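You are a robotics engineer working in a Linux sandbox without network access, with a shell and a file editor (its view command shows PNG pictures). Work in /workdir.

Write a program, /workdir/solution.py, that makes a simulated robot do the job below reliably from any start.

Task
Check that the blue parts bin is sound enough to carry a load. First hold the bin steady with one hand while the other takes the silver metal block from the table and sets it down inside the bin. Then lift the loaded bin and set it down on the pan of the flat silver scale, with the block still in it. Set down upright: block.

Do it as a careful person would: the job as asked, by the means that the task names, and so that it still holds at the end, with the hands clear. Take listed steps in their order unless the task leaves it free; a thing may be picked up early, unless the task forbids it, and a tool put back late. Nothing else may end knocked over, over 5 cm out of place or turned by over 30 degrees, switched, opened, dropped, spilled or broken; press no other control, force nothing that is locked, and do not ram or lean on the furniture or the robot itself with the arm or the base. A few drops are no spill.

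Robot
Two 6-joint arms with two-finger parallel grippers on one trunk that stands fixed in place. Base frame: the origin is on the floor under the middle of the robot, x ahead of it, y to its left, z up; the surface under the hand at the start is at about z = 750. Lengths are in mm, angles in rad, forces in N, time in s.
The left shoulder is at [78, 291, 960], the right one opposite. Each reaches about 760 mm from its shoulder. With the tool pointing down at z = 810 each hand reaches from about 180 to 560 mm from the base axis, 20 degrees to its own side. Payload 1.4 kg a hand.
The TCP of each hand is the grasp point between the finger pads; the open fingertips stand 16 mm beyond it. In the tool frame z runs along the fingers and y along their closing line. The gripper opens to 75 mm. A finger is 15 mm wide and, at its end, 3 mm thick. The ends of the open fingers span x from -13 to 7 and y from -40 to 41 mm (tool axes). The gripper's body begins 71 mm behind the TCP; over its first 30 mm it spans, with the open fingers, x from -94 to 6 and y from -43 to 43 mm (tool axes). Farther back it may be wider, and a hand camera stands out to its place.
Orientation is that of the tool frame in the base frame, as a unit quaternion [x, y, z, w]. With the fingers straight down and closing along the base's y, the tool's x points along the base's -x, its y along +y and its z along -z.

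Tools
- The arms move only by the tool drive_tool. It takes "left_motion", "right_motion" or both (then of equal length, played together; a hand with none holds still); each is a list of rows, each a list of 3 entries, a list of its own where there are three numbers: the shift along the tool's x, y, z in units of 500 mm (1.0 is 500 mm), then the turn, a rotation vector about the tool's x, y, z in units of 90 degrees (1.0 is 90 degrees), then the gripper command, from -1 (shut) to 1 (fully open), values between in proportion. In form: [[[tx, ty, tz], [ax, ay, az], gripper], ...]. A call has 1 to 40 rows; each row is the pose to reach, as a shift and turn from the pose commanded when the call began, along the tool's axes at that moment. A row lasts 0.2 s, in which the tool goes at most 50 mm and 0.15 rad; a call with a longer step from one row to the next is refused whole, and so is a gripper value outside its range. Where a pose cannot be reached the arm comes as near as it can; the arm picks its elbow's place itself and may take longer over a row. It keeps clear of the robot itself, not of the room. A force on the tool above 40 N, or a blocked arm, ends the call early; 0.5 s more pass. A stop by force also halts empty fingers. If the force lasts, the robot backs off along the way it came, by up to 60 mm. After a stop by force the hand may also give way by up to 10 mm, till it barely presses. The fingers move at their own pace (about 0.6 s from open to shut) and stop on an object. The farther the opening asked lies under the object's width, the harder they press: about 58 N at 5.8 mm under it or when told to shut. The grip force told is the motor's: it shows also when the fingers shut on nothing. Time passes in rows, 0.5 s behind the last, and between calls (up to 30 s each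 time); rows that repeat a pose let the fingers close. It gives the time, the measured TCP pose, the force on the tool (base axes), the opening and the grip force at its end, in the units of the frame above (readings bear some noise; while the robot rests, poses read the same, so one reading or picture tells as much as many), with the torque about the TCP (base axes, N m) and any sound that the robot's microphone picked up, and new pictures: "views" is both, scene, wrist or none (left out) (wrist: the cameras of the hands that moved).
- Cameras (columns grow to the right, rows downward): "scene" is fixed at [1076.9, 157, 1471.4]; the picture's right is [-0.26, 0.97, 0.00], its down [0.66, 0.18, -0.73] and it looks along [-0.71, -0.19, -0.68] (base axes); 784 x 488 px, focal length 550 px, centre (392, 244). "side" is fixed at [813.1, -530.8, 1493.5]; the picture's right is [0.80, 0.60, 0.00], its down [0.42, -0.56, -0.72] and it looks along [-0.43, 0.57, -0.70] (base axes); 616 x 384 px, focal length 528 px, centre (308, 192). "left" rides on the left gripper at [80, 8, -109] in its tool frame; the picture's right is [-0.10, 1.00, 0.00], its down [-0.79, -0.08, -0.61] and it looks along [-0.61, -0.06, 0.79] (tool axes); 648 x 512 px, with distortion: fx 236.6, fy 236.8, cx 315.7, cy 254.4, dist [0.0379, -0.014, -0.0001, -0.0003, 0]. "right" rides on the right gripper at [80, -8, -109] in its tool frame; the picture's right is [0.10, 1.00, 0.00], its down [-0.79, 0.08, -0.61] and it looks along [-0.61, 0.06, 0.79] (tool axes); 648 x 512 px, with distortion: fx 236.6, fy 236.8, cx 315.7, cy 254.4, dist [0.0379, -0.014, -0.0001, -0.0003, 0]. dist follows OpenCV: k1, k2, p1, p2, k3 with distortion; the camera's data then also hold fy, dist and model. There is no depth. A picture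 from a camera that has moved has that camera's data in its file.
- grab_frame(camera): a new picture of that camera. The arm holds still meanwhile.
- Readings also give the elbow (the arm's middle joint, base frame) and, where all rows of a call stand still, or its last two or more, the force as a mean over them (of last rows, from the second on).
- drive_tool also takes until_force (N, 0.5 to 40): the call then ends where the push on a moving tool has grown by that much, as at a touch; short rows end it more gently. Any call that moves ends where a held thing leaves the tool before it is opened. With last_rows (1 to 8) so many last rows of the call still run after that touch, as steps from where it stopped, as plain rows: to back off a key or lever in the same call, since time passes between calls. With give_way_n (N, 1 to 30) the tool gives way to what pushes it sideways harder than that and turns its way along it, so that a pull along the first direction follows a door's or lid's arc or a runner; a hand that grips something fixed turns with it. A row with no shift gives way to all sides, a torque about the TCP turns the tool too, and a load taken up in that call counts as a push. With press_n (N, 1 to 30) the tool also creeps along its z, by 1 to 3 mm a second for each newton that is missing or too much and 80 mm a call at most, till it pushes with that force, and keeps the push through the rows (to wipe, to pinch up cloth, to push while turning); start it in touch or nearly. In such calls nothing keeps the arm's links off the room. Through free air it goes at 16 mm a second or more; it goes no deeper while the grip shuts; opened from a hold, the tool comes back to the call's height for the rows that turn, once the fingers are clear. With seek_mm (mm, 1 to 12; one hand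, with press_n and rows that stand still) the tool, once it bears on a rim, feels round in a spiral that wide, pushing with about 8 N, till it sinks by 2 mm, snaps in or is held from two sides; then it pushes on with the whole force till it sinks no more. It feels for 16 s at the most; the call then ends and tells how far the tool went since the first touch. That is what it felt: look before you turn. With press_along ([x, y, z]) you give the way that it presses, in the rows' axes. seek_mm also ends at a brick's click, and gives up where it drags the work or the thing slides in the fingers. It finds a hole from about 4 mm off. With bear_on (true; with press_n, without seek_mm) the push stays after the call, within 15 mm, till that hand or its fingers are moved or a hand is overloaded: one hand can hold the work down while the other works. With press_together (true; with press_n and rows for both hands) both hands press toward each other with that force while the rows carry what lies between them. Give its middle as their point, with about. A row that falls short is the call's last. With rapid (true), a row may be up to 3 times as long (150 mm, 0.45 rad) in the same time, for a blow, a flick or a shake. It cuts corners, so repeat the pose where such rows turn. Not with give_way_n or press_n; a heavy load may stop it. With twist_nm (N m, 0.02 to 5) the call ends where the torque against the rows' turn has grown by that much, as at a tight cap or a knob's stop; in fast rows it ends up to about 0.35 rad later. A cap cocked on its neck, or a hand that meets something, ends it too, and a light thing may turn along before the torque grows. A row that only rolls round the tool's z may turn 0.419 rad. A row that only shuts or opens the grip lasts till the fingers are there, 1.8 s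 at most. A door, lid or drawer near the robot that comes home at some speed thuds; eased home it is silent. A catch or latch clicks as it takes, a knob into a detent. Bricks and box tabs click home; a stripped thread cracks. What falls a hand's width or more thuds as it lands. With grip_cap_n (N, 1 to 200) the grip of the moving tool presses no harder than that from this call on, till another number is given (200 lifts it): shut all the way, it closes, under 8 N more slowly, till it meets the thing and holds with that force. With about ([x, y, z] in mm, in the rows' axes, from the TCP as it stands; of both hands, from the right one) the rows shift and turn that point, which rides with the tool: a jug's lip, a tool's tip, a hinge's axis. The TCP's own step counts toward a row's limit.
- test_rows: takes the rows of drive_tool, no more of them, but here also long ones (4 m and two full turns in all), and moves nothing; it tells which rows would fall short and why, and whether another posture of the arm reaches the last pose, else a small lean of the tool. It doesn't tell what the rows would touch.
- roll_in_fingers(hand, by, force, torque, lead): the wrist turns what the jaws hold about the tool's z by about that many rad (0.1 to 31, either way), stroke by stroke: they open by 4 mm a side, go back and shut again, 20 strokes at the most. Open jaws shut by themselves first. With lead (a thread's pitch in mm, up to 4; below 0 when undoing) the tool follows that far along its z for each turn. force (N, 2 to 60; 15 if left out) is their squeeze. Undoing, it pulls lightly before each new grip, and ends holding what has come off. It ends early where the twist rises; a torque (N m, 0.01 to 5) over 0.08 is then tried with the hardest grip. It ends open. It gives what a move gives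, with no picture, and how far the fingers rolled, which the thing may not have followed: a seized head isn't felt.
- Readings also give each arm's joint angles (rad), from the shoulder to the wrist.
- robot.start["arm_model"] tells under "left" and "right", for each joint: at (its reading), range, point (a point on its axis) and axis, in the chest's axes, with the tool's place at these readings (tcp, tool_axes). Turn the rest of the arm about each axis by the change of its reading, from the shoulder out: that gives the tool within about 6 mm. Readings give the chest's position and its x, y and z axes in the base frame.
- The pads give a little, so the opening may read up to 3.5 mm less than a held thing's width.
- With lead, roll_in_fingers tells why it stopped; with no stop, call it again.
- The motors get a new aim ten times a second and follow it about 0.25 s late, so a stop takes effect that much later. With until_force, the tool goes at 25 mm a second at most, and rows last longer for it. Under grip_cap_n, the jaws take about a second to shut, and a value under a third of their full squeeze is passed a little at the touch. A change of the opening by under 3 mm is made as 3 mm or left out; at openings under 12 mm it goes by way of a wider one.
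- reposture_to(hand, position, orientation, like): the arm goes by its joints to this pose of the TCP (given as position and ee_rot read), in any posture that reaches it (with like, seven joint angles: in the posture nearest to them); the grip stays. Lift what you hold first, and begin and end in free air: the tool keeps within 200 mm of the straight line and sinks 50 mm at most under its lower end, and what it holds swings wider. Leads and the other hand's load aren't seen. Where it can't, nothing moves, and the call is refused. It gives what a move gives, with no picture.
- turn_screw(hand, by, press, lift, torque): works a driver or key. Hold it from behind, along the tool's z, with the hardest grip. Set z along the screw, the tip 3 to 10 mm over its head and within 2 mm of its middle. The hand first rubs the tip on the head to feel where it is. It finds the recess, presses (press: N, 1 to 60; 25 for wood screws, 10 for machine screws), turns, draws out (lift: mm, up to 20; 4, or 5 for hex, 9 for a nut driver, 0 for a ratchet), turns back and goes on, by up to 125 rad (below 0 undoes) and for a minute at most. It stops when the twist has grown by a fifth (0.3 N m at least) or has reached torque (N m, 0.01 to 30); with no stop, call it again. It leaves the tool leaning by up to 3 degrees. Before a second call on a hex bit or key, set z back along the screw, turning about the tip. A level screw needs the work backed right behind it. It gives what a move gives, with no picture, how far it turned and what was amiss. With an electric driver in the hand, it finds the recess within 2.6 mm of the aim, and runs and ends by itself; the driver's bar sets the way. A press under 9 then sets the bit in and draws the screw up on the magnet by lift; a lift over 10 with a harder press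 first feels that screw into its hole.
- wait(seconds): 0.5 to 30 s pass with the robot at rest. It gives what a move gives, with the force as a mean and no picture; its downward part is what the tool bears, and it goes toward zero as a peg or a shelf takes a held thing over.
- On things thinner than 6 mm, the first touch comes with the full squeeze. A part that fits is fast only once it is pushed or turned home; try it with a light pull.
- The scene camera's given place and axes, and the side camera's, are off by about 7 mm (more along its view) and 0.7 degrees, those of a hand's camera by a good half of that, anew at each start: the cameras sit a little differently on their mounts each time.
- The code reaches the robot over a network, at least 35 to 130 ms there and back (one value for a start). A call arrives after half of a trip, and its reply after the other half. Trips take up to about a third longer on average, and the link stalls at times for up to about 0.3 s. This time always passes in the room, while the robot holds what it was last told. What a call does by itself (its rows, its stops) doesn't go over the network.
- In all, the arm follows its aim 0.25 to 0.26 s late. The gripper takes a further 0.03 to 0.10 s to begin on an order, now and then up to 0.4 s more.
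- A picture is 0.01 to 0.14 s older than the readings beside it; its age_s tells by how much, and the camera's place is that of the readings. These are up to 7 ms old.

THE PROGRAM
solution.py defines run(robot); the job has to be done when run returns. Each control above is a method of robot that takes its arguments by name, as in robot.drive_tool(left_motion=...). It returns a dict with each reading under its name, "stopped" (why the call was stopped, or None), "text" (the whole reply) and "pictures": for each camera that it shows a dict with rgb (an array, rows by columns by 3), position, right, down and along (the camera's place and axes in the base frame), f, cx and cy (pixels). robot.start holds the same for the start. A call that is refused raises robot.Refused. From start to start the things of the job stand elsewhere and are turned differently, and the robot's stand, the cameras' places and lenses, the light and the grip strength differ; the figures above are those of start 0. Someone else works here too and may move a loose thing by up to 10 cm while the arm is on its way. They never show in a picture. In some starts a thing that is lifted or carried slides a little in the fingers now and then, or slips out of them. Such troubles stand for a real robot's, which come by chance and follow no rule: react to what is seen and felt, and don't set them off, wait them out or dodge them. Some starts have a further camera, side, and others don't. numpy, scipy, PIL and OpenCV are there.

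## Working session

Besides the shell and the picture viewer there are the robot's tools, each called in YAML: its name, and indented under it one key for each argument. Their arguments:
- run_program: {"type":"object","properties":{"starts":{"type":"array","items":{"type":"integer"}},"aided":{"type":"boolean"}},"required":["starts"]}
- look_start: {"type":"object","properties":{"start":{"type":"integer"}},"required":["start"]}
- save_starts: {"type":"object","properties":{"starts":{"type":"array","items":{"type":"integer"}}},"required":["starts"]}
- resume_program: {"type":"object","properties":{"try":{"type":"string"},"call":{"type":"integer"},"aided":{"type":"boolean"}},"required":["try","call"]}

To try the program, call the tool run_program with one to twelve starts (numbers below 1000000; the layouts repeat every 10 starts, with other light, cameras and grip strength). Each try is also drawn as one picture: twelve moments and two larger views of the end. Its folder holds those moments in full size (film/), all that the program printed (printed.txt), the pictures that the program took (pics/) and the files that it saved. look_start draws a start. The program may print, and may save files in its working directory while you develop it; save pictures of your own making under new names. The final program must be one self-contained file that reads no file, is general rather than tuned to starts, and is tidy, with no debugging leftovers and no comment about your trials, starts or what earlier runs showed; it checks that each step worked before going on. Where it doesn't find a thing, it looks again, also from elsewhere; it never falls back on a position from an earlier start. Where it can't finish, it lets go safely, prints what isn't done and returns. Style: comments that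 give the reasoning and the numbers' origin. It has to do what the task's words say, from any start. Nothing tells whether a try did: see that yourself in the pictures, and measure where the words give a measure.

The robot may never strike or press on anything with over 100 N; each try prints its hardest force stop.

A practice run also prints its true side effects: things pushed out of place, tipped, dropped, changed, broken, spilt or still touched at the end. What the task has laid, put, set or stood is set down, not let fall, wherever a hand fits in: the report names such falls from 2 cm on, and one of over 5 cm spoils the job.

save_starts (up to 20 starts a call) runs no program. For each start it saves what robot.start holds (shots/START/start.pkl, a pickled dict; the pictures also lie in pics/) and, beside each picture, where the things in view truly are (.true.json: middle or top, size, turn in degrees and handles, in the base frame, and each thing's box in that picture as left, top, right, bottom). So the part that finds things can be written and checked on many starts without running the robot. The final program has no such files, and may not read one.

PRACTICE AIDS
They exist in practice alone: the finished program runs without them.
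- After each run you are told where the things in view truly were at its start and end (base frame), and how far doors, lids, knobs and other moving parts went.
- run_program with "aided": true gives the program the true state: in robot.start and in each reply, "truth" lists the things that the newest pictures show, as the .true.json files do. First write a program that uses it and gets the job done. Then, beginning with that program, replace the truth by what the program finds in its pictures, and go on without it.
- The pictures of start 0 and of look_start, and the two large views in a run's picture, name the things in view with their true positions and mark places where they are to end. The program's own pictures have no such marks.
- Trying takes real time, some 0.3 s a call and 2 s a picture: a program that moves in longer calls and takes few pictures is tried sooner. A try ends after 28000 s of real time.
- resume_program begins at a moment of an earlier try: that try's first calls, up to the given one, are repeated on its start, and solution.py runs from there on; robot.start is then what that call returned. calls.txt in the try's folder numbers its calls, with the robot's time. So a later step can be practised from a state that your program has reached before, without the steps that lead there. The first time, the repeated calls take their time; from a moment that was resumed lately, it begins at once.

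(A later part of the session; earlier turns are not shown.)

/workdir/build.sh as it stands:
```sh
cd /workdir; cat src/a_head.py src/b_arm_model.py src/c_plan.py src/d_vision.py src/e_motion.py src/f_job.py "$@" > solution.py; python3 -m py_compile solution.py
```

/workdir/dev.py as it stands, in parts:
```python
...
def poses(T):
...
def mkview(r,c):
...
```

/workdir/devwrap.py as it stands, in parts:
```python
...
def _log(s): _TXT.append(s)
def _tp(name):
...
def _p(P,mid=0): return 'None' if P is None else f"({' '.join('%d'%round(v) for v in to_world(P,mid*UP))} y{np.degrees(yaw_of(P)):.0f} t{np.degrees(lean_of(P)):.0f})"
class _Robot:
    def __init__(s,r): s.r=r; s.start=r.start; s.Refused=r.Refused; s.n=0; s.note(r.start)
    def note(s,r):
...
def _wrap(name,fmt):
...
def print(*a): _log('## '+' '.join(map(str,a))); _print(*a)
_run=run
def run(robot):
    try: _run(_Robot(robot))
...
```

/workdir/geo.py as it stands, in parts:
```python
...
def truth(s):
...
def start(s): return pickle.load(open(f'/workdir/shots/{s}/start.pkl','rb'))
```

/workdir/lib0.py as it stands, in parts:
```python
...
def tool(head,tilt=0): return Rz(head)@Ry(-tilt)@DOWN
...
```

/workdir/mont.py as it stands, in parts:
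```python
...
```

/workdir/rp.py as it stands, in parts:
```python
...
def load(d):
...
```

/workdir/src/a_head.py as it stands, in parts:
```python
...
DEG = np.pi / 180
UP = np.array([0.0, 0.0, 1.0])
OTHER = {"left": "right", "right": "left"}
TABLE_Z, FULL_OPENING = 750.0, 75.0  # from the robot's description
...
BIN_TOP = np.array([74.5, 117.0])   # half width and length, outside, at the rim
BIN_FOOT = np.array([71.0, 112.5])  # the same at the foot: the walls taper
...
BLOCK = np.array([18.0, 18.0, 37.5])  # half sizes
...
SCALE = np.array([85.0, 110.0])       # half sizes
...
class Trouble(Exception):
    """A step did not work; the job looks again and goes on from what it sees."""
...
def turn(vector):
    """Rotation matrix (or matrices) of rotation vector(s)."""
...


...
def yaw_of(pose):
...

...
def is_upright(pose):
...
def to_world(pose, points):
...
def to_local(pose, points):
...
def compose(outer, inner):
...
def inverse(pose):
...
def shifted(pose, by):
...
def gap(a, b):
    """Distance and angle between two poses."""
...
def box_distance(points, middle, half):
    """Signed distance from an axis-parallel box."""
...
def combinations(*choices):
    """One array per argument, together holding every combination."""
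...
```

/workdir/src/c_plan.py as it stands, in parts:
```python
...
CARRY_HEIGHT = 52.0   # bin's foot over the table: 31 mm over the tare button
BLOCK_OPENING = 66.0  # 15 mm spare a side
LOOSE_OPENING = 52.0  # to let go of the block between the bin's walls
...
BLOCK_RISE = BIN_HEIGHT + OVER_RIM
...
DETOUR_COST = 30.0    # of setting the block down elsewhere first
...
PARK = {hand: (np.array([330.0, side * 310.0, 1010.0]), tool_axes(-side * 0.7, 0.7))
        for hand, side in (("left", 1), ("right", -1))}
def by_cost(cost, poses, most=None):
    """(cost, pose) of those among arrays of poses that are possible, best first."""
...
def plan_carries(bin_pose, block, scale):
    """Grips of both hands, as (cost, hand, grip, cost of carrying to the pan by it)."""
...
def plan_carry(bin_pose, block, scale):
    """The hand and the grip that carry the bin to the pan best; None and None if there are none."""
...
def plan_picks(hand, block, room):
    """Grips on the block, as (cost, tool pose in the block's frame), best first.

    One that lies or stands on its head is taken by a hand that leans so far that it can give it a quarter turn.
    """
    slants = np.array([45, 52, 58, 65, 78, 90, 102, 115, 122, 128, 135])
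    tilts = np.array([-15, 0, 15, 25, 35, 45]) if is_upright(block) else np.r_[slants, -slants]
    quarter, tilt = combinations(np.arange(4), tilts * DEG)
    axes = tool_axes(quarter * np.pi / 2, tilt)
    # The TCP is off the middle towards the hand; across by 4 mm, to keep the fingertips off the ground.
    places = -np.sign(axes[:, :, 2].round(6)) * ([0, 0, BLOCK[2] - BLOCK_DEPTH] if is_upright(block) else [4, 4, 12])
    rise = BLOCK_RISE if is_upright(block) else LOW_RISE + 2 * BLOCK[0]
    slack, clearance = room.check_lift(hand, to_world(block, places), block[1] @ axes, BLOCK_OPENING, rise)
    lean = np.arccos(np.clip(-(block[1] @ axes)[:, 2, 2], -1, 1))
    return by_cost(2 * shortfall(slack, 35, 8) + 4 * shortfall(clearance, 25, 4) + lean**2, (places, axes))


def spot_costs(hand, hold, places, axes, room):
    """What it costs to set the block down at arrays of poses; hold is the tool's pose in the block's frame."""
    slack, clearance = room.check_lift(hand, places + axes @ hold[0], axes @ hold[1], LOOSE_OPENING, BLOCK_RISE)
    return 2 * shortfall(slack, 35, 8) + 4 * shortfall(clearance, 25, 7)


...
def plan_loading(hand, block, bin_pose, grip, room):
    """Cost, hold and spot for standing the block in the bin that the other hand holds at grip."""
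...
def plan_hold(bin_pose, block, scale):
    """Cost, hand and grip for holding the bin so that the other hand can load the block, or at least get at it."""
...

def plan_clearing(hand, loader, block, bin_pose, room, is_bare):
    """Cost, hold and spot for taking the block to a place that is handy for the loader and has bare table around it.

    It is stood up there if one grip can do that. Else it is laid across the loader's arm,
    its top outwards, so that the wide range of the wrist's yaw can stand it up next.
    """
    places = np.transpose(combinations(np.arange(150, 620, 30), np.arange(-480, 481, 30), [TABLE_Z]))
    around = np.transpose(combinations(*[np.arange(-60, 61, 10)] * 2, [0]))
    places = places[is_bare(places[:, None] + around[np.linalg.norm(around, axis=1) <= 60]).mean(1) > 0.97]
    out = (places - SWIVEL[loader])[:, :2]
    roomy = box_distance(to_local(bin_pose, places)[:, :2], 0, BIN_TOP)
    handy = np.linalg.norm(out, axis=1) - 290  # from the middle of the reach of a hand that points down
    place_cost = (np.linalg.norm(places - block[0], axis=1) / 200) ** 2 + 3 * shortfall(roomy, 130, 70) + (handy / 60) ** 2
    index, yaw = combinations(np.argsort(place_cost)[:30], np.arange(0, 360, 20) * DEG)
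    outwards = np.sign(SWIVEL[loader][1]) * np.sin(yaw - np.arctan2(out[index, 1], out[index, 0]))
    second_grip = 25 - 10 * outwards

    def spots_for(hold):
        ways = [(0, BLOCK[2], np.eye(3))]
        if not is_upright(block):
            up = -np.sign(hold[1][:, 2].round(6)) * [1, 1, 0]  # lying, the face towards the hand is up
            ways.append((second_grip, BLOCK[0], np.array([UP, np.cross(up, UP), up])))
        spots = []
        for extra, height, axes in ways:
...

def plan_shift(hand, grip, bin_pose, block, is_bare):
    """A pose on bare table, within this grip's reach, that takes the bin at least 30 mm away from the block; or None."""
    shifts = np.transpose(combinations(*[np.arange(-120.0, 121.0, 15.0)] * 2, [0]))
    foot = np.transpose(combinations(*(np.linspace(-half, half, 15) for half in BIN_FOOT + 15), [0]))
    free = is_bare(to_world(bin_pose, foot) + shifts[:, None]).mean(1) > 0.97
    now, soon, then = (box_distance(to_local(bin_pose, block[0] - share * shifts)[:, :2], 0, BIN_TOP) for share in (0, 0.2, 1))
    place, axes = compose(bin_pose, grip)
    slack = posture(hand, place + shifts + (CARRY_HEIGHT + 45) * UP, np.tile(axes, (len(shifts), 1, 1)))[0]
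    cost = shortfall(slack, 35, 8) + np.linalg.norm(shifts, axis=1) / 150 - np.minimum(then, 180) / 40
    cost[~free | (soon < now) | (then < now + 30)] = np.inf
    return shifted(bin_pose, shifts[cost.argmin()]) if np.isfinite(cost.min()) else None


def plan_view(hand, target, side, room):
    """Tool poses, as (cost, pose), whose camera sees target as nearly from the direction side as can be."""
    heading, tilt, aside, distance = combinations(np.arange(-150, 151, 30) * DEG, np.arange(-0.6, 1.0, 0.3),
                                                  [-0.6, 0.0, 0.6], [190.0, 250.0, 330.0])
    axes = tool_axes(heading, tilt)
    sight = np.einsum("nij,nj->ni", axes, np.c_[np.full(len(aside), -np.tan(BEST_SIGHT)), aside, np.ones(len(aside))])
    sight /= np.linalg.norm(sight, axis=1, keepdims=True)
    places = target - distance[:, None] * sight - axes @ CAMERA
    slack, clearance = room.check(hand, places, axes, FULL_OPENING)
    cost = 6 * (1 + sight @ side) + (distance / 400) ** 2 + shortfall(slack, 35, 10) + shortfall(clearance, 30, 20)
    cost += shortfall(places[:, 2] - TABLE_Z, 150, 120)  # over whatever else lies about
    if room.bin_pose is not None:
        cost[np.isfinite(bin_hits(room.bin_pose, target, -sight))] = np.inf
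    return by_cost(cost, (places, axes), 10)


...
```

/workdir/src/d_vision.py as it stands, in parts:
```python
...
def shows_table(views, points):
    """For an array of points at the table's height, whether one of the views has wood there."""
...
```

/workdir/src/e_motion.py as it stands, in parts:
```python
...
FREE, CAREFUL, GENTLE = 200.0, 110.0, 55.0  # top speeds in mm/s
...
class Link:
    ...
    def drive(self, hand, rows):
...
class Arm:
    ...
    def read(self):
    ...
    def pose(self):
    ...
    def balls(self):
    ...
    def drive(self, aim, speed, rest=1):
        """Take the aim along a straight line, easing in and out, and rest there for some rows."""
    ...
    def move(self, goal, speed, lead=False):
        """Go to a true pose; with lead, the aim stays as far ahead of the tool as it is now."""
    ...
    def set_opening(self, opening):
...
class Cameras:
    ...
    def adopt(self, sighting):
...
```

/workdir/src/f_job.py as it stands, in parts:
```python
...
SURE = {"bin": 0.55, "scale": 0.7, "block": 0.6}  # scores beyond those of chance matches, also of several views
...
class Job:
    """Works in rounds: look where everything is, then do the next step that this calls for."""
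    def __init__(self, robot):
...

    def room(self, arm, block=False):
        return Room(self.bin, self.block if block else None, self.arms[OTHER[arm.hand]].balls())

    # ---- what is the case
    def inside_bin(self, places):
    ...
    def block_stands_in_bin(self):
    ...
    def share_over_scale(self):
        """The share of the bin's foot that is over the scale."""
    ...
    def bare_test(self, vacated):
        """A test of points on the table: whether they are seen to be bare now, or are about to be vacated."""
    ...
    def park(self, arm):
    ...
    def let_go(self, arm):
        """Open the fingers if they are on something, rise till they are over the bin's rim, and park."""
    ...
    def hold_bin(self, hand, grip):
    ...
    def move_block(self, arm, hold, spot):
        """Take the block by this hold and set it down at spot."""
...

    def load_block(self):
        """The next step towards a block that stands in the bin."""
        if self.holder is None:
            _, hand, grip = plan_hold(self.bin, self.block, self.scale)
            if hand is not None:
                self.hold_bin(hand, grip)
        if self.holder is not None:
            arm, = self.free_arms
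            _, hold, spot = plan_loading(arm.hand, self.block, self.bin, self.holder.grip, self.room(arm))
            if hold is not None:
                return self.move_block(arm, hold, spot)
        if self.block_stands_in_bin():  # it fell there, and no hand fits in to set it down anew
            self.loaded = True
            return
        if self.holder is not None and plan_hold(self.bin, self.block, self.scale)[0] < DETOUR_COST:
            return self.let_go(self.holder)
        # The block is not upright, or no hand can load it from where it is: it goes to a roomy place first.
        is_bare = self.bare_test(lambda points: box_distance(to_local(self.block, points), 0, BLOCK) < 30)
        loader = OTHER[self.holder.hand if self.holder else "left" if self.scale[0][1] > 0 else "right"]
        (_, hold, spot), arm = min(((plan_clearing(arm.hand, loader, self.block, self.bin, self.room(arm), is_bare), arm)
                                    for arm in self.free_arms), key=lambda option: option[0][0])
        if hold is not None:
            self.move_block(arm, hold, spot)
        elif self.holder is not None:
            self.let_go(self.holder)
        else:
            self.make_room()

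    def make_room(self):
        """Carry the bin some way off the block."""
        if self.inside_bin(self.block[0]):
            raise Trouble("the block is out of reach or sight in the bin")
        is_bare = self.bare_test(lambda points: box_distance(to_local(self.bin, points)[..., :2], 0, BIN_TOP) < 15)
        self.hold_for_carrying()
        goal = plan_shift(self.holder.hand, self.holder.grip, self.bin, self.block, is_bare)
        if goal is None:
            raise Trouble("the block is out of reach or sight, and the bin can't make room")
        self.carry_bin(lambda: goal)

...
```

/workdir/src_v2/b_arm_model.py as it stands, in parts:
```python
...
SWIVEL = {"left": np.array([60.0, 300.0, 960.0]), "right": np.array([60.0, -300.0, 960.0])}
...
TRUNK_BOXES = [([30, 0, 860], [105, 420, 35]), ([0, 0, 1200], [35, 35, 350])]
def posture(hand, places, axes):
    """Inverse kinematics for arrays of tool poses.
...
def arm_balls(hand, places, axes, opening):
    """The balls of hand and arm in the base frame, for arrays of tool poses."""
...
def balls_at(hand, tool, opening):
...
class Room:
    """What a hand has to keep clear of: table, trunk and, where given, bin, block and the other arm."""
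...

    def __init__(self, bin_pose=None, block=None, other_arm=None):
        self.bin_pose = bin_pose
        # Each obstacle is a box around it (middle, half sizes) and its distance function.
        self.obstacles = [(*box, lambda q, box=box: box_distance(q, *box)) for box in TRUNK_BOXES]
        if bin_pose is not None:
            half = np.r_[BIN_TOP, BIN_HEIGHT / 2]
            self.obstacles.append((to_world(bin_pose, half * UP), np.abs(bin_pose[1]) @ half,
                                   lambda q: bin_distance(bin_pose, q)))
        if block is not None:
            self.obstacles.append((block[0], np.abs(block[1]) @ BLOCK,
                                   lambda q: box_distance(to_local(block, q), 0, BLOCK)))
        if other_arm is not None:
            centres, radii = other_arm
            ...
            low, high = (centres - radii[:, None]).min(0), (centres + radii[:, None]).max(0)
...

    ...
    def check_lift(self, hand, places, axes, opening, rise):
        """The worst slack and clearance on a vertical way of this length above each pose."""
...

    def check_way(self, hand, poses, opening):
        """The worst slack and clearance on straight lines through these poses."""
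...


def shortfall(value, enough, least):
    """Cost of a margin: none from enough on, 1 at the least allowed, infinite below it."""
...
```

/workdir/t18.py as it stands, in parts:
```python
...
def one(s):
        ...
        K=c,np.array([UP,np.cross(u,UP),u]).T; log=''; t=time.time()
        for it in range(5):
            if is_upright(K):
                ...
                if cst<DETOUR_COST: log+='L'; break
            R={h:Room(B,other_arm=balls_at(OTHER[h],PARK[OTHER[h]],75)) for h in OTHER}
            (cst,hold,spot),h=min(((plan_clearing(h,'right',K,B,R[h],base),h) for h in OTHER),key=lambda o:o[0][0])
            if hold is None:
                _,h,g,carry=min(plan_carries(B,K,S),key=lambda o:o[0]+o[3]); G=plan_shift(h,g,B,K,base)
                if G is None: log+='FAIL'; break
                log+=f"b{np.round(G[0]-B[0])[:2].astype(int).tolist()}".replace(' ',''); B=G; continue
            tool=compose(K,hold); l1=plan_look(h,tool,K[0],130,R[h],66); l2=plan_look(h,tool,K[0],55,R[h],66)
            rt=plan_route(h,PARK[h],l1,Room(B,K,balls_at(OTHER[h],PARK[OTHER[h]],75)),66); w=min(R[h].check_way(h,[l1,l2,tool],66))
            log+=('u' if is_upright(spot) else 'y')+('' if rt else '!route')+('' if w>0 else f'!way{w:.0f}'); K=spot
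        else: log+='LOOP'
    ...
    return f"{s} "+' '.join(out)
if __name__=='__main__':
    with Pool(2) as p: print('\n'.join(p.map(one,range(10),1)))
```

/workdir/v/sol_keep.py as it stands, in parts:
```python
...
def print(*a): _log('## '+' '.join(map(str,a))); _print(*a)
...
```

```bash
cd /workdir; python3 - <<'E'
def sub(f,a,b):
    s=open(f).read(); assert s.count(a)==1,(f,a,s.count(a)); open(f,'w').write(s.replace(a,b))
P,V,M,J='src/c_plan.py','src/d_vision.py','src/e_motion.py','src/f_job.py'
s=open(P).read(); i=s.index('def plan_shift('); k=s.index('def plan_view(')
s=s[:i]+'''def plan_shift(hand, grip, bin_pose, block, is_bare):
    """A pose on bare table where the bin is clearly farther from the block or nearer to the loader; else None."""
    shifts = np.transpose(combinations(*[np.arange(-135.0, 136.0, 15.0)] * 2, [0]))
    foot = np.transpose(combinations(*(np.linspace(-half, half, 15) for half in BIN_FOOT + 15), [0]))
    free = is_bare(to_world(bin_pose, foot) + shifts[:, None]).mean(1) > 0.97
    roomy = [box_distance(to_local(bin_pose, block[0] - share * shifts)[:, :2], 0, BIN_TOP) for share in np.linspace(0, 1, 6)]
    free &= np.min(roomy, axis=0) >= np.minimum(roomy[0], 70)  # it must not pass over the block
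    place, axes = compose(bin_pose, grip)
    slack = posture(hand, place + shifts + (CARRY_HEIGHT + 45) * UP, np.tile(axes, (len(shifts), 1, 1)))[0]
    far = np.linalg.norm((bin_pose[0] + shifts - SWIVEL[OTHER[hand]])[:, :2], axis=1) - 490  # loading gets hard beyond
    cost = np.linalg.norm(shifts, axis=1) / 150 - np.minimum(roomy[-1], 180) / 40 + (np.maximum(far, 0) / 50) ** 2
    gain = np.where(free, cost[len(cost) // 2] - cost - shortfall(slack, 35, 8), 0)
    return shifted(bin_pose, shifts[gain.argmax()]) if gain.max() > 0.3 else None


'''+s[k:]
open(P,'w').write(s)
sub(J,"""        if hold is not None:
            self.move_block(arm, hold, spot)
        elif""","""        if hold is not None and (not is_upright(self.block) or gap(spot, self.block)[0] > 45):
            self.move_block(arm, hold, spot)
        elif""")
sub(J,'''"""Carry the bin some way off the block."""''','''"""Carry the bin to where it is less in the way of the block, or easier to load."""''')
sub(J,"the block is out of reach or sight, and the bin can't make room","the block can't be loaded, and there is no better place for the bin")
sub('t18.py',"if hold is None:\n                _,h,g,carry=min(plan_carries(B,K,S),key=lambda o:o[0]+o[3]); G","if hold is None or is_upright(K) and gap(spot,K)[0]<=45:\n                h,g=plan_carry(B,K,S); G")
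sub('t18.py',"log+=('u' if is_upright(spot) else 'y')","log+=('u' if is_upright(spot) else 'y')+(f'({h[0]},{spot[0][0]:.0f},{spot[0][1]:.0f},{np.degrees(np.arctan2(spot[1][1,2],spot[1][0,2])):.0f})' if len(sys.argv)>1 else '')")
sub('t18.py',"p.map(one,range(10),1)","p.map(one,list(map(int,sys.argv[1:])) or range(10),1)")
sub('t18.py',"for it in range(5)","for it in range(6)")
E
export OMP_NUM_THREADS=1 OPENBLAS_NUM_THREADS=1; time python3 t18.py 8 2 4 7 | tr ' ' '\n' | grep -E "LOOP|FAIL|b\[|^[0-9]$"
```

```text
8
60:b[60,-15]y(r,300,-150,-60)u(r,300,-150,0)L
150:y(r,270,-120,-40)y(r,240,-90,-40)y(r,240,-90,-40)y(r,240,-90,-40)y(r,240,-90,-40)y(r,240,-90,-40)LOOP
180:y(r,270,-120,-40)y(r,240,-90,-40)y(r,240,-90,-40)y(r,240,-90,-40)y(r,240,-90,-40)y(r,240,-90,-40)LOOP
2
90:FAIL
330:b[-75,30]y(r,360,-240,-80)u(r,330,-210,0)L
4
30:b[-45,105]y(r,330,-180,-60)u(r,330,-180,0)L
7
0:b[15,75]y(r,420,-240,-80)u(r,390,-390,0)L
150:b[15,75]u(r,420,-240,0)L
180:b[15,75]u(r,420,-240,0)L
330:b[15,75]y(r,420,-240,-80)u(r,390,-390,0)L
real	1m6.130s
user	1m44.593s
sys	0m0.222s
```

```bash
cd /workdir; export OMP_NUM_THREADS=1 OPENBLAS_NUM_THREADS=1; cat > t19.py <<'E'
from rp import *
from dev import poses,truth,start,mkview
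s=8; B,K0,S=poses(truth(s)); r=start(s); V=[mkview(r,c) for c in r['pictures']]
base=lambda p: shows_table(V,p)|(box_distance(to_local(K0,p),0,BLOCK)<30)|(box_distance(to_local(B,p)[...,:2],0,BIN_TOP)<15)
xs,ys=np.arange(150,620,30),np.arange(-480,121,30)
around = np.transpose(combinations(*[np.arange(-60, 61, 10)] * 2, [0])); around=around[np.linalg.norm(around,axis=1)<=60]
for x in xs: print(x,''.join('%3d'%min(99,100*base(np.array([x,y,750.])+around).mean()) for y in ys))
a=-40; u=np.array([np.cos(a*DEG),np.sin(a*DEG),0]); K=np.array([240,-90,768.]),np.array([UP,np.cross(u,UP),u]).T
room=Room(B,other_arm=balls_at('left',PARK['left'],75))
for c,hold in plan_picks('right',K,room):
    t=compose(K,hold); up=K[0]+19.5*UP,turn(np.cross(u,UP)*np.pi/2)@K[1]; t2=compose(up,hold)
    print(round(c,1),t[1][:,2].round(1).tolist(),t[1][:,0].round(1).tolist(),np.ravel(room.check_lift('right',t2[0][None],t2[1][None],52,149)),np.ravel(room.check_lift('right',t2[0][None],t2[1][None],52,60)))
E
python3 t19.py
```

```text
150  39 63 81 84 84 84 84 84 84 84 78 68 52 32 17  4  1  0  0  0  0
180  53 80 97 99 99 99 99 99 99 99 99 91 76 58 39 19  5  1  0  0  0
210  68 91 99 99 99 99 99 99 99 99 99 99 96 83 62 38 18  2  1  0  0
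240  84 99 99 99 99 99 99 99 99 99 99 99 99 97 82 60 37 15  1  0  0
270  94 99 99 99 99 99 99 99 99 99 99 99 99 99 96 78 56 33 14  1  0
300  99 99 97 94 94 98 99 99 99 99 99 99 99 99 99 93 76 55 32 13  0
330  99 99 94 94 94 94 99 99 99 99 99 99 99 99 99 99 93 76 54 30  9
360  99 99 94 94 94 95 99 99 99 99 99 99 99 99 99 99 99 93 75 51 26
390  99 99 99 95 96 99 99 99 99 99 99 99 99 99 99 99 99 99 91 71 47
420  99 99 99 99 99 99 99 99 99 99 99 99 99 99 99 99 99 99 99 88 70
450  99 99 99 99 99 99 99 99 99 99 99 99 99 99 99 99 99 99 99 99 89
480  98 94 94 99 98 96 96 99 99 99 99 99 99 99 99 99 99 99 99 99 99
510  87 82 79 85 90 86 84 90 99 99 99 99 99 99 99 99 99 99 99 99 99
540  78 69 63 67 70 72 69 73 91 99 99 99 99 99 99 99 99 99 99 98 97
570  64 44 37 46 45 43 47 56 78 97 99 99 99 99 99 99 99 99 96 88 88
600  61 33 18 23 27 26 29 46 69 92 99 99 99 99 99 99 99 96 85 80 83
1.0 [-0.0, 0.0, -1.0] [-0.8, 0.6, 0.0] [-125.1   30. ] [-125.1   30. ]
1.2 [-0.2, 0.1, -1.0] [0.7, -0.6, -0.2] [-26.4  30. ] [-2.5 30. ]
1.3 [-0.2, 0.1, -1.0] [-0.7, 0.6, 0.2] [-84.2  30. ] [-84.2  30. ]
1.4 [-0.3, 0.3, -0.9] [0.7, -0.6, -0.4] [-3.1 30. ] [ 26.9 -56. ]
1.8 [-0.4, 0.3, -0.8] [0.6, -0.5, -0.5] [  6.8 -63.8] [ 39.4 -63.8]
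2.8 [-0.5, 0.4, -0.8] [0.6, -0.5, -0.6] [ 13.8 -59. ] [ 48.4 -59. ]
```

```bash
cd /workdir; python3 - <<'E'
def sub(f,a,b):
    s=open(f).read(); assert s.count(a)==1,(f,a,s.count(a)); open(f,'w').write(s.replace(a,b))
B,P,V,M,J='src/b_arm_model.py','src/c_plan.py','src/d_vision.py','src/e_motion.py','src/f_job.py'
sub(P,"""    roomy = box_distance(to_local(bin_pose, places)[:, :2], 0, BIN_TOP)
    handy = np.linalg.norm(out, axis=1) - 290  # from the middle of the reach of a hand that points down
    place_cost = (np.linalg.norm(places - block[0], axis=1) / 200) ** 2 + 3 * shortfall(roomy, 130, 70) + (handy / 60) ** 2
""","""    handy = np.linalg.norm(out, axis=1) - 290  # from the middle of the reach of a hand that points down
    place_cost = (np.linalg.norm(places - block[0], axis=1) / 200) ** 2 + (handy / 60) ** 2
    for roomy in box_distance(to_local(bin_pose, places)[:, :2], 0, BIN_TOP), box_distance(places, *TRUNK_BOXES[0]) - 30:
        place_cost += 3 * shortfall(roomy, 150, 70)
""")
sub(P,"def plan_clearing(hand, loader, block, bin_pose, room, is_bare):","def plan_clearing(hand, loader, block, bin_pose, room):")
sub(P,"places = places[is_bare(","places = places[room.is_bare(")
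sub(B,"""    def __init__(self, bin_pose=None, block=None, other_arm=None):
        self.bin_pose = bin_pose
""","""    def __init__(self, bin_pose=None, block=None, other_arm=None, is_bare=None):
        self.bin_pose, self.is_bare = bin_pose, is_bare
""")
sub(B,"""    def check_way(""",'''    def clutter_cost(self, hand, places, axes, opening):
        """Grows with the parts of a leaning hand that come within 70 mm of the table where it is not seen to be bare."""
        if self.is_bare is None:
            return 0
        centres, radii = arm_balls(hand, places, axes, opening)
        risky = centres[..., 2] - radii < TABLE_Z + 70
        risky[risky] = ~self.is_bare(centres[risky] * [1, 1, 0] + TABLE_Z * UP)
        return 1.5 * np.sqrt(risky @ radii / 20)

    def check_way(''')
sub(P,"""    slack, clearance = room.check_lift(hand, to_world(block, places), block[1] @ axes, BLOCK_OPENING, rise)
    lean = np.arccos(np.clip(-(block[1] @ axes)[:, 2, 2], -1, 1))
    return by_cost(2 * shortfall(slack, 35, 8) + 4 * shortfall(clearance, 25, 4) + lean**2, (places, axes))
""","""    tool = to_world(block, places), block[1] @ axes
    slack, clearance = room.check_lift(hand, *tool, BLOCK_OPENING, rise)
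    cost = 2 * shortfall(slack, 35, 8) + 4 * shortfall(clearance, 25, 4) + room.clutter_cost(hand, *tool, BLOCK_OPENING)
    return by_cost(cost + np.arccos(np.clip(-tool[1][:, 2, 2], -1, 1)) ** 2, (places, axes))
""")
sub(P,"""    slack, clearance = room.check_lift(hand, places + axes @ hold[0], axes @ hold[1], LOOSE_OPENING, BLOCK_RISE)
    return 2 * shortfall(slack, 35, 8) + 4 * shortfall(clearance, 25, 7)
""","""    tool = places + axes @ hold[0], axes @ hold[1]
    slack, clearance = room.check_lift(hand, *tool, LOOSE_OPENING, BLOCK_RISE)
    return 2 * shortfall(slack, 35, 8) + 4 * shortfall(clearance, 25, 7) + room.clutter_cost(hand, *tool, LOOSE_OPENING)
""")
sub(J,"""    def room(self, arm, block=False):
        return Room(self.bin, self.block if block else None, self.arms[OTHER[arm.hand]].balls())
""","""    def room(self, arm, block=False, is_bare=None):
        return Room(self.bin, self.block if block else None, self.arms[OTHER[arm.hand]].balls(), is_bare)
""")
sub(J,"plan_clearing(arm.hand, loader, self.block, self.bin, self.room(arm), is_bare)","plan_clearing(arm.hand, loader, self.block, self.bin, self.room(arm, is_bare=is_bare))")
sub('t18.py',"R={h:Room(B,other_arm=balls_at(OTHER[h],PARK[OTHER[h]],75)) for","R={h:Room(B,other_arm=balls_at(OTHER[h],PARK[OTHER[h]],75),is_bare=base) for")
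sub('t18.py',"K,B,R[h],base)","K,B,R[h])")
E
export OMP_NUM_THREADS=1 OPENBLAS_NUM_THREADS=1; time python3 t18.py
```

```text
0 0:yuL 30:yuL 60:yuL 90:uL 120:yuL 150:yuL 180:yuL 210:yuL 240:yuL 270:uL 300:uL 330:uL
1 0:yuL 30:yuL 60:uL 90:uL 120:yuL 150:yuL 180:yuL 210:yuL 240:yuL 270:uL 300:uL 330:yuL
2 90:FAIL 120:uL 150:uL 180:uL 210:uL 240:uL 270:uL 300:yuL 330:b[-75,30]yuL
3 0:uL 30:yuL 60:yuL 90:uL 120:yuL 150:yuL 180:yuL 210:yuL 240:yuL 270:uL 300:uL 330:uL
4 0:yuL 30:b[-45,105]yuL 120:yuL 150:uL 180:yuL 210:uL 240:uL 270:uL 300:uL 330:yuL
5 0:yyuL 90:b[105,-120]uFAIL 120:yuL 150:yuL 180:b[75,-75]yuL 210:b[0,60]yuL 240:yuL 270:uL 300:uL 330:uL
6 0:yuL 30:yuL 60:yuL 90:uL 120:yuL 150:yuL 180:yuL 210:yuL 240:yuL 270:uL 300:uL 330:uL
7 0:b[15,75]yuL 150:b[15,75]uL 180:b[15,75]uL 210:uL 240:uL 270:uL 300:yuL 330:b[15,75]yuL
8 60:b[60,-15]yuL 90:yuL 120:uL 150:yuL 180:yuL 210:yuL 240:uL 270:uL 300:uL 330:yuL
9 0:yuL 30:yuL 60:yuL 90:uL 120:uL 150:yuL 180:yuL 210:yuL 240:uL 270:uL 300:uL 330:uL
real	3m4.529s
user	5m47.828s
sys	0m0.315s
```

```bash
cd /workdir; python3 - <<'E'
def sub(f,a,b):
    s=open(f).read(); assert s.count(a)==1,(f,a,s.count(a)); open(f,'w').write(s.replace(a,b))
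B,P,V,M,J='src/b_arm_model.py','src/c_plan.py','src/d_vision.py','src/e_motion.py','src/f_job.py'
sub(P,"""    far = np.linalg.norm((bin_pose[0] + shifts - SWIVEL[OTHER[hand]])[:, :2], axis=1) - 490  # loading gets hard beyond
    cost = np.linalg.norm(shifts, axis=1) / 150 - np.minimum(roomy[-1], 180) / 40 + (np.maximum(far, 0) / 50) ** 2
""","""    # Beyond these distances from their shoulders the hands get in each other's way. Room round the block goes first.
    far = sum(np.maximum(np.linalg.norm((bin_pose[0] + shifts - SWIVEL[which])[:, :2], axis=1) - limit, 0) ** 2
              for which, limit in ((hand, 550), (OTHER[hand], 490))) / np.where(roomy[0] < 80, 100, 50) ** 2
    cost = np.linalg.norm(shifts, axis=1) / 150 - np.minimum(roomy[-1], 180) / 40 + far
""")
E
export OMP_NUM_THREADS=1 OPENBLAS_NUM_THREADS=1; time python3 t18.py 2 5 4 7 8| tr ' ' '\n' | grep -E "LOOP|FAIL|b\[|^[0-9]$"
```

```text
2
90:FAIL
330:b[-45,60]y(r,360,-240,-80)u(r,330,-210,0)L
5
90:b[105,-75]u(l,270,-60,0)L
180:b[60,-15]y(l,240,-60,-120)u(r,330,-180,0)L
210:b[0,60]y(l,300,-180,-60)u(r,330,-180,0)L
4
30:b[-15,120]y(r,330,-180,-60)u(r,330,-180,0)b[-30,-15]L
7
0:b[15,75]y(r,420,-330,-100)u(r,390,-390,0)L
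150:b[15,75]u(r,420,-240,0)L
180:b[15,75]u(r,420,-240,0)L
330:b[15,75]y(r,390,-390,-100)u(r,390,-390,0)L
8
60:b[105,30]u(l,270,-90,0)L
real	1m43.909s
user	2m56.801s
sys	0m0.252s
```

```bash
cd /workdir; export OMP_NUM_THREADS=1 OPENBLAS_NUM_THREADS=1; cat > t20.py <<'E'
# chain of plans after the mover has shifted block, bin or scale
from rp import *
from dev import poses,truth,start,mkview
from multiprocessing import Pool
cv2.setNumThreads(1)
def rect(p,half): x,y=combinations(np.linspace(-1,1,9),np.linspace(-1,1,13)); return to_world(p,np.c_[x*half[0],y*half[1],0*x])*[1,1,0]+750*UP
def one(s):
    B0,K0,S0=poses(truth(s)); r=start(s); V=[mkview(r,c) for c in r['pictures']]; out=[]
    ins=lambda P,half,p,m: box_distance(to_local(P,p)[...,:2],0,half)<m
    base=lambda p: shows_table(V,p)|ins(K0,BLOCK[:2],p,30)|ins(B0,BIN_TOP,p,15)
    for what in 'KBS':
      for a in np.arange(0,360,45):
        u=np.array([np.cos(a*DEG),np.sin(a*DEG),0])*85; B,K,S=B0,K0,S0
        if what=='K':
            K=shifted(K,u)
            if ins(B,BIN_TOP,K[0],35) or base(rect(K,[30,30])).mean()<.9: continue
        if what=='B':
            B=shifted(B,u)
            if ins(B,BIN_TOP,K[0],35) or base(rect(B,BIN_FOOT)).mean()<.97 : continue
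        if what=='S':
            S=shifted(S,u)
            if ins(B,BIN_TOP,rect(S,SCALE),5).any() or (base(rect(S,SCALE))|ins(S0,SCALE,rect(S,SCALE),20)).mean()<.95: continue
        log=''
        for it in range(5):
            cst,h,g=plan_hold(B,K,S)
            if cst<DETOUR_COST:
                log+='L'+('' if h=='left' else 'r')+('' if plan_carry(B,None,S)[0] else '!CARRY'); break
            R={h:Room(B,other_arm=balls_at(OTHER[h],PARK[OTHER[h]],75),is_bare=base) for h in OTHER}
            (cst,hold,spot),h=min(((plan_clearing(h,'right',K,B,R[h]),h) for h in OTHER),key=lambda o:o[0][0])
            if hold is None or gap(spot,K)[0]<=45:
                h,g=plan_carry(B,K,S); G=h and plan_shift(h,g,B,K,base)
                if G is None: log+='FAIL'+str(h); break
                log+=f"b{np.round(G[0]-B[0])[:2].astype(int).tolist()}".replace(' ',''); B=G; continue
            log+='u'; K=spot
        else: log+='LOOP'
        out.append(f"{what}{a}:{log}")
    return f"{s} "+' '.join(out)
if __name__=='__main__':
    with Pool(2) as p: print('\n'.join(p.map(one,list(map(int,sys.argv[1:])) or range(10),1)))
E
time python3 t20.py
```

```text
0 K90:uL K135:L K180:uL K225:uL K270:L K315:L B0:b[-60,0]L B45:b[-105,45]L B90:L B135:L B270:uL B315:b[-45,45]L S0:L S45:L S90:L S135:L S180:L S315:L
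1 K0:L K45:L K90:L K135:L K180:uL K225:L K270:L K315:L B90:Lr B135:L B180:L B225:L B270:L B315:ub[-75,0]L S0:L S45:L S90:L S135:L S315:L
2 K135:L K180:L K225:L K270:L K315:L B135:L B315:ub[-105,60]L S0:L!CARRY S45:L S90:L S135:L S315:L
3 K0:L K45:L K90:L K135:uL K225:uL K270:L K315:L B225:L B270:L B315:L S0:L S45:L S135:L S270:L S315:L
4 K0:L K135:L K180:L K225:L K270:L K315:L B0:b[-120,105]L B45:b[-105,45]L B90:b[-45,15]L B135:L B180:L B315:ub[-60,75]L S0:L S45:L S90:L S135:L S180:L S270:L S315:L
5 K0:uL K90:uL K135:L K180:uL K225:L K270:L K315:L B0:L B45:L B90:L B270:uL B315:L S0:L S45:L S90:L S135:L S180:L S270:L S315:L
6 K0:L K45:L K90:L K135:L K180:uL K225:L K270:L K315:L B90:L B180:L B225:L B270:L B315:L S0:L S45:L S90:L S135:L S180:L S270:L S315:L
7 K0:b[15,75]L K180:L K225:L K315:L B0:L B45:L B90:L S0:uL S45:uL S90:uL S135:uL S180:uL S225:uL S270:uL S315:uL
8 K90:L K135:L K180:L K225:L K270:L K315:L B0:L B45:L B270:L B315:L S0:L S45:L S90:L S135:L S180:L S225:L S270:L S315:L
9 K0:L K45:L K90:L K135:L K180:L K225:L K270:L K315:L B0:b[-75,15]L B90:L B135:L B180:L B225:L B270:L B315:L S0:L S45:L S90:L S135:L S180:L S270:L S315:L
real	4m43.010s
user	8m35.819s
sys	0m0.358s
```

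```bash
cd /workdir; python3 - <<'E'
J='src/f_job.py'
s=open(J).read(); i=s.index('    def load_block('); k=s.index('    def make_room(')
s=s[:i]+'''    def load_block(self):
        """The next step towards a block that stands in the bin."""
        held_before = self.holder is not None
        if not held_before:
            _, hand, grip = plan_hold(self.bin, self.block, self.scale)
            if hand is not None:
                self.hold_bin(hand, grip)
        if self.holder is not None:
            arm, = self.free_arms
            _, hold, spot = plan_loading(arm.hand, self.block, self.bin, self.holder.grip, self.room(arm))
            if hold is not None:
                return self.move_block(arm, hold, spot)
        if self.block_stands_in_bin():  # it fell there, and no hand fits in to set it down anew
            self.loaded = True
        elif held_before and plan_hold(self.bin, self.block, self.scale)[0] < DETOUR_COST:
            self.let_go(self.holder)  # another grip on the bin will do
        elif not self.clear_block():
            self.make_room()

    def clear_block(self):
        """Take a block that is not upright, or can't be loaded from where it is, to a better place; False if no hand can."""
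        for arm in self.free_arms:
            self.park(arm)
        is_bare = self.bare_test(lambda points: box_distance(to_local(self.block, points), 0, BLOCK) < 30)
        loader = "right" if self.scale[0][1] > 0 else "left"  # the hand on the scale's side will hold and carry
        plans = [(*plan_clearing(arm.hand, loader, self.block, self.bin, self.room(arm, is_bare=is_bare)), arm)
                 for arm in self.free_arms]
        _, hold, spot, arm = min(plans, key=lambda plan: plan[0])
        if hold is not None and (not is_upright(self.block) or gap(spot, self.block)[0] > 45):
            self.move_block(arm, hold, spot)
            return True
        if self.holder is None:
            return False
        self.let_go(self.holder)
        return self.clear_block()

'''+s[k:]
open(J,'w').write(s)
E
sh build.sh devwrap.py
export OMP_NUM_THREADS=1 OPENBLAS_NUM_THREADS=1; cat > t5.py <<'E'
from rp import *
from dev import poses,truth,start
from multiprocessing import Pool
cv2.setNumThreads(1)
def err(P,Q,per): return (999,0) if P is None else (np.linalg.norm((P[0]-Q[0])[:2]), (np.degrees(yaw_of(P)-yaw_of(Q))+per/2)%per-per/2)
class Rb:
    def __init__(s,r): s.start=r
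def one(a):
    s,side=a; r=start(s); B,K,S=poses(truth(s)); has='side' in r['pictures']
    if not side: r['pictures'].pop('side',None)
    j=Job(Rb(r)); t=time.time(); o=[]
    for n,T,per in(('bin',B,360),('scale',S,360),('block',K,90)):
        f=getattr(j,'see_'+n)(j.free_arms)
        if f.score: setattr(j,n,j.cameras.adopt(f))
        o.append((*err(f.pose,T,per),f.score,''.join(v.camera[:2]+' ' for v in f.views)+('LYING' if f.score and not is_upright(f.pose) else '')))
    return s,o,time.time()-t,has
if __name__=='__main__':
  for side in (False,True):
    R=Pool(2).map(one,[(s,side) for s in range(40)])
    print('side',side,'time',np.mean([r[2] for r in R]),'starts without side',[r[0] for r in R if not r[3]])
    for k,n in enumerate(('bin','scale','block')):
        print(n,'score min/10/50',np.percentile([r[1][k][2] for r in R],[0,10,50]).round(2).tolist(),'err 50/90',np.percentile([r[1][k][0] for r in R],[50,90]),np.percentile([abs(r[1][k][1]) for r in R],[50,90]))
        for s,o,t,_ in R:
            if o[k][0]>20 or abs(o[k][1])>5 or o[k][2]<SURE[n] or 'LY' in o[k][3]: print('  ',s,np.round(o[k][:2]),round(o[k][2],2),o[k][3])
E
time python3 t5.py
```

```text
side False time 3.4821747541427612 starts without side []
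bin score min/10/50 [0.97, 1.07, 1.37] err 50/90 [ 7.5 12.9] [0.5 1. ]
scale score min/10/50 [0.58, 0.89, 1.23] err 50/90 [ 7.7 12.5] [0.3 0.7]
   32 [3. 1.] 0.58 sc 
   38 [ 8. -2.] 0.63 le 
block score min/10/50 [0.45, 1.02, 1.39] err 50/90 [ 6.1 11.1] [0.8 2.3]
   13 [569. -41.] 0.45 sc LYING
side True time 4.820531147718429 starts without side []
bin score min/10/50 [1.03, 1.65, 1.95] err 50/90 [5.8 8.6] [0.4 0.8]
scale score min/10/50 [1.16, 1.44, 1.83] err 50/90 [5.8 8.9] [0.2 0.4]
block score min/10/50 [0.87, 1.42, 1.7] err 50/90 [4.8 7.9] [0.5 1.4]
real	2m49.703s
user	5m21.687s
sys	0m7.361s
```

```bash
cd /workdir; python3 - <<'E'
s=open('devwrap.py').read()
s=s.replace("""    def __init__(s,r): s.r=r; s.start=r.start;""","""    def __init__(s,r):
        if 'noside' in FAULT: r.start['pictures'].pop('side',None)
        s.r=r; s.start=r.start;""")
s=s.replace("_run=run\n","""_bring=Job.bring; _HIT=[0]
def _b(self,arm,pose,*a,**k):
    _bring(self,arm,pose,*a,**k)
    if _HIT[0]: return
    hit=('binlift' in FAULT and arm is self.holder) or ('binmid' in FAULT and arm is self.holder and Job.share_over_scale(SimpleNamespace(bin=pose,scale=self.scale))>0.15) \\
        or ('blockover' in FAULT and arm is not self.holder and self.inside_bin(pose[0])) or ('blockhigh' in FAULT and arm is not self.holder)
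    if hit:
        _HIT[0]=1; _log('FAULT'); self.link.drive(arm.hand,[[[0,0,0],[0,0,0],0.3]]*5); self.link.drive(arm.hand,[[[0,0,.0],[0,0,0],0.3]]*2)
        arm.aim=shifted(arm.read,70*UP) if False else arm.aim
        h=arm.held_pose; g=arm.grip; arm.grip=None; arm.asked_opening=48; arm.move(shifted(arm.pose,(70 if arm is self.holder else 0)*UP),CAREFUL); arm.set_opening(0); arm.grip=compose(inverse(h),arm.pose)
        raise Trouble('it slipped (injected)')
Job.bring=_b
_wrap('make_room',lambda j,r:f"{_p(j.bin,62.5)} {_tp('bin')}")
_run=run
""")
open('devwrap.py','w').write(s)
E
echo "FAULT=('noside',)" > v/fault.py; sh build.sh devwrap.py v/fault.py; echo ok
```

```text
ok
```

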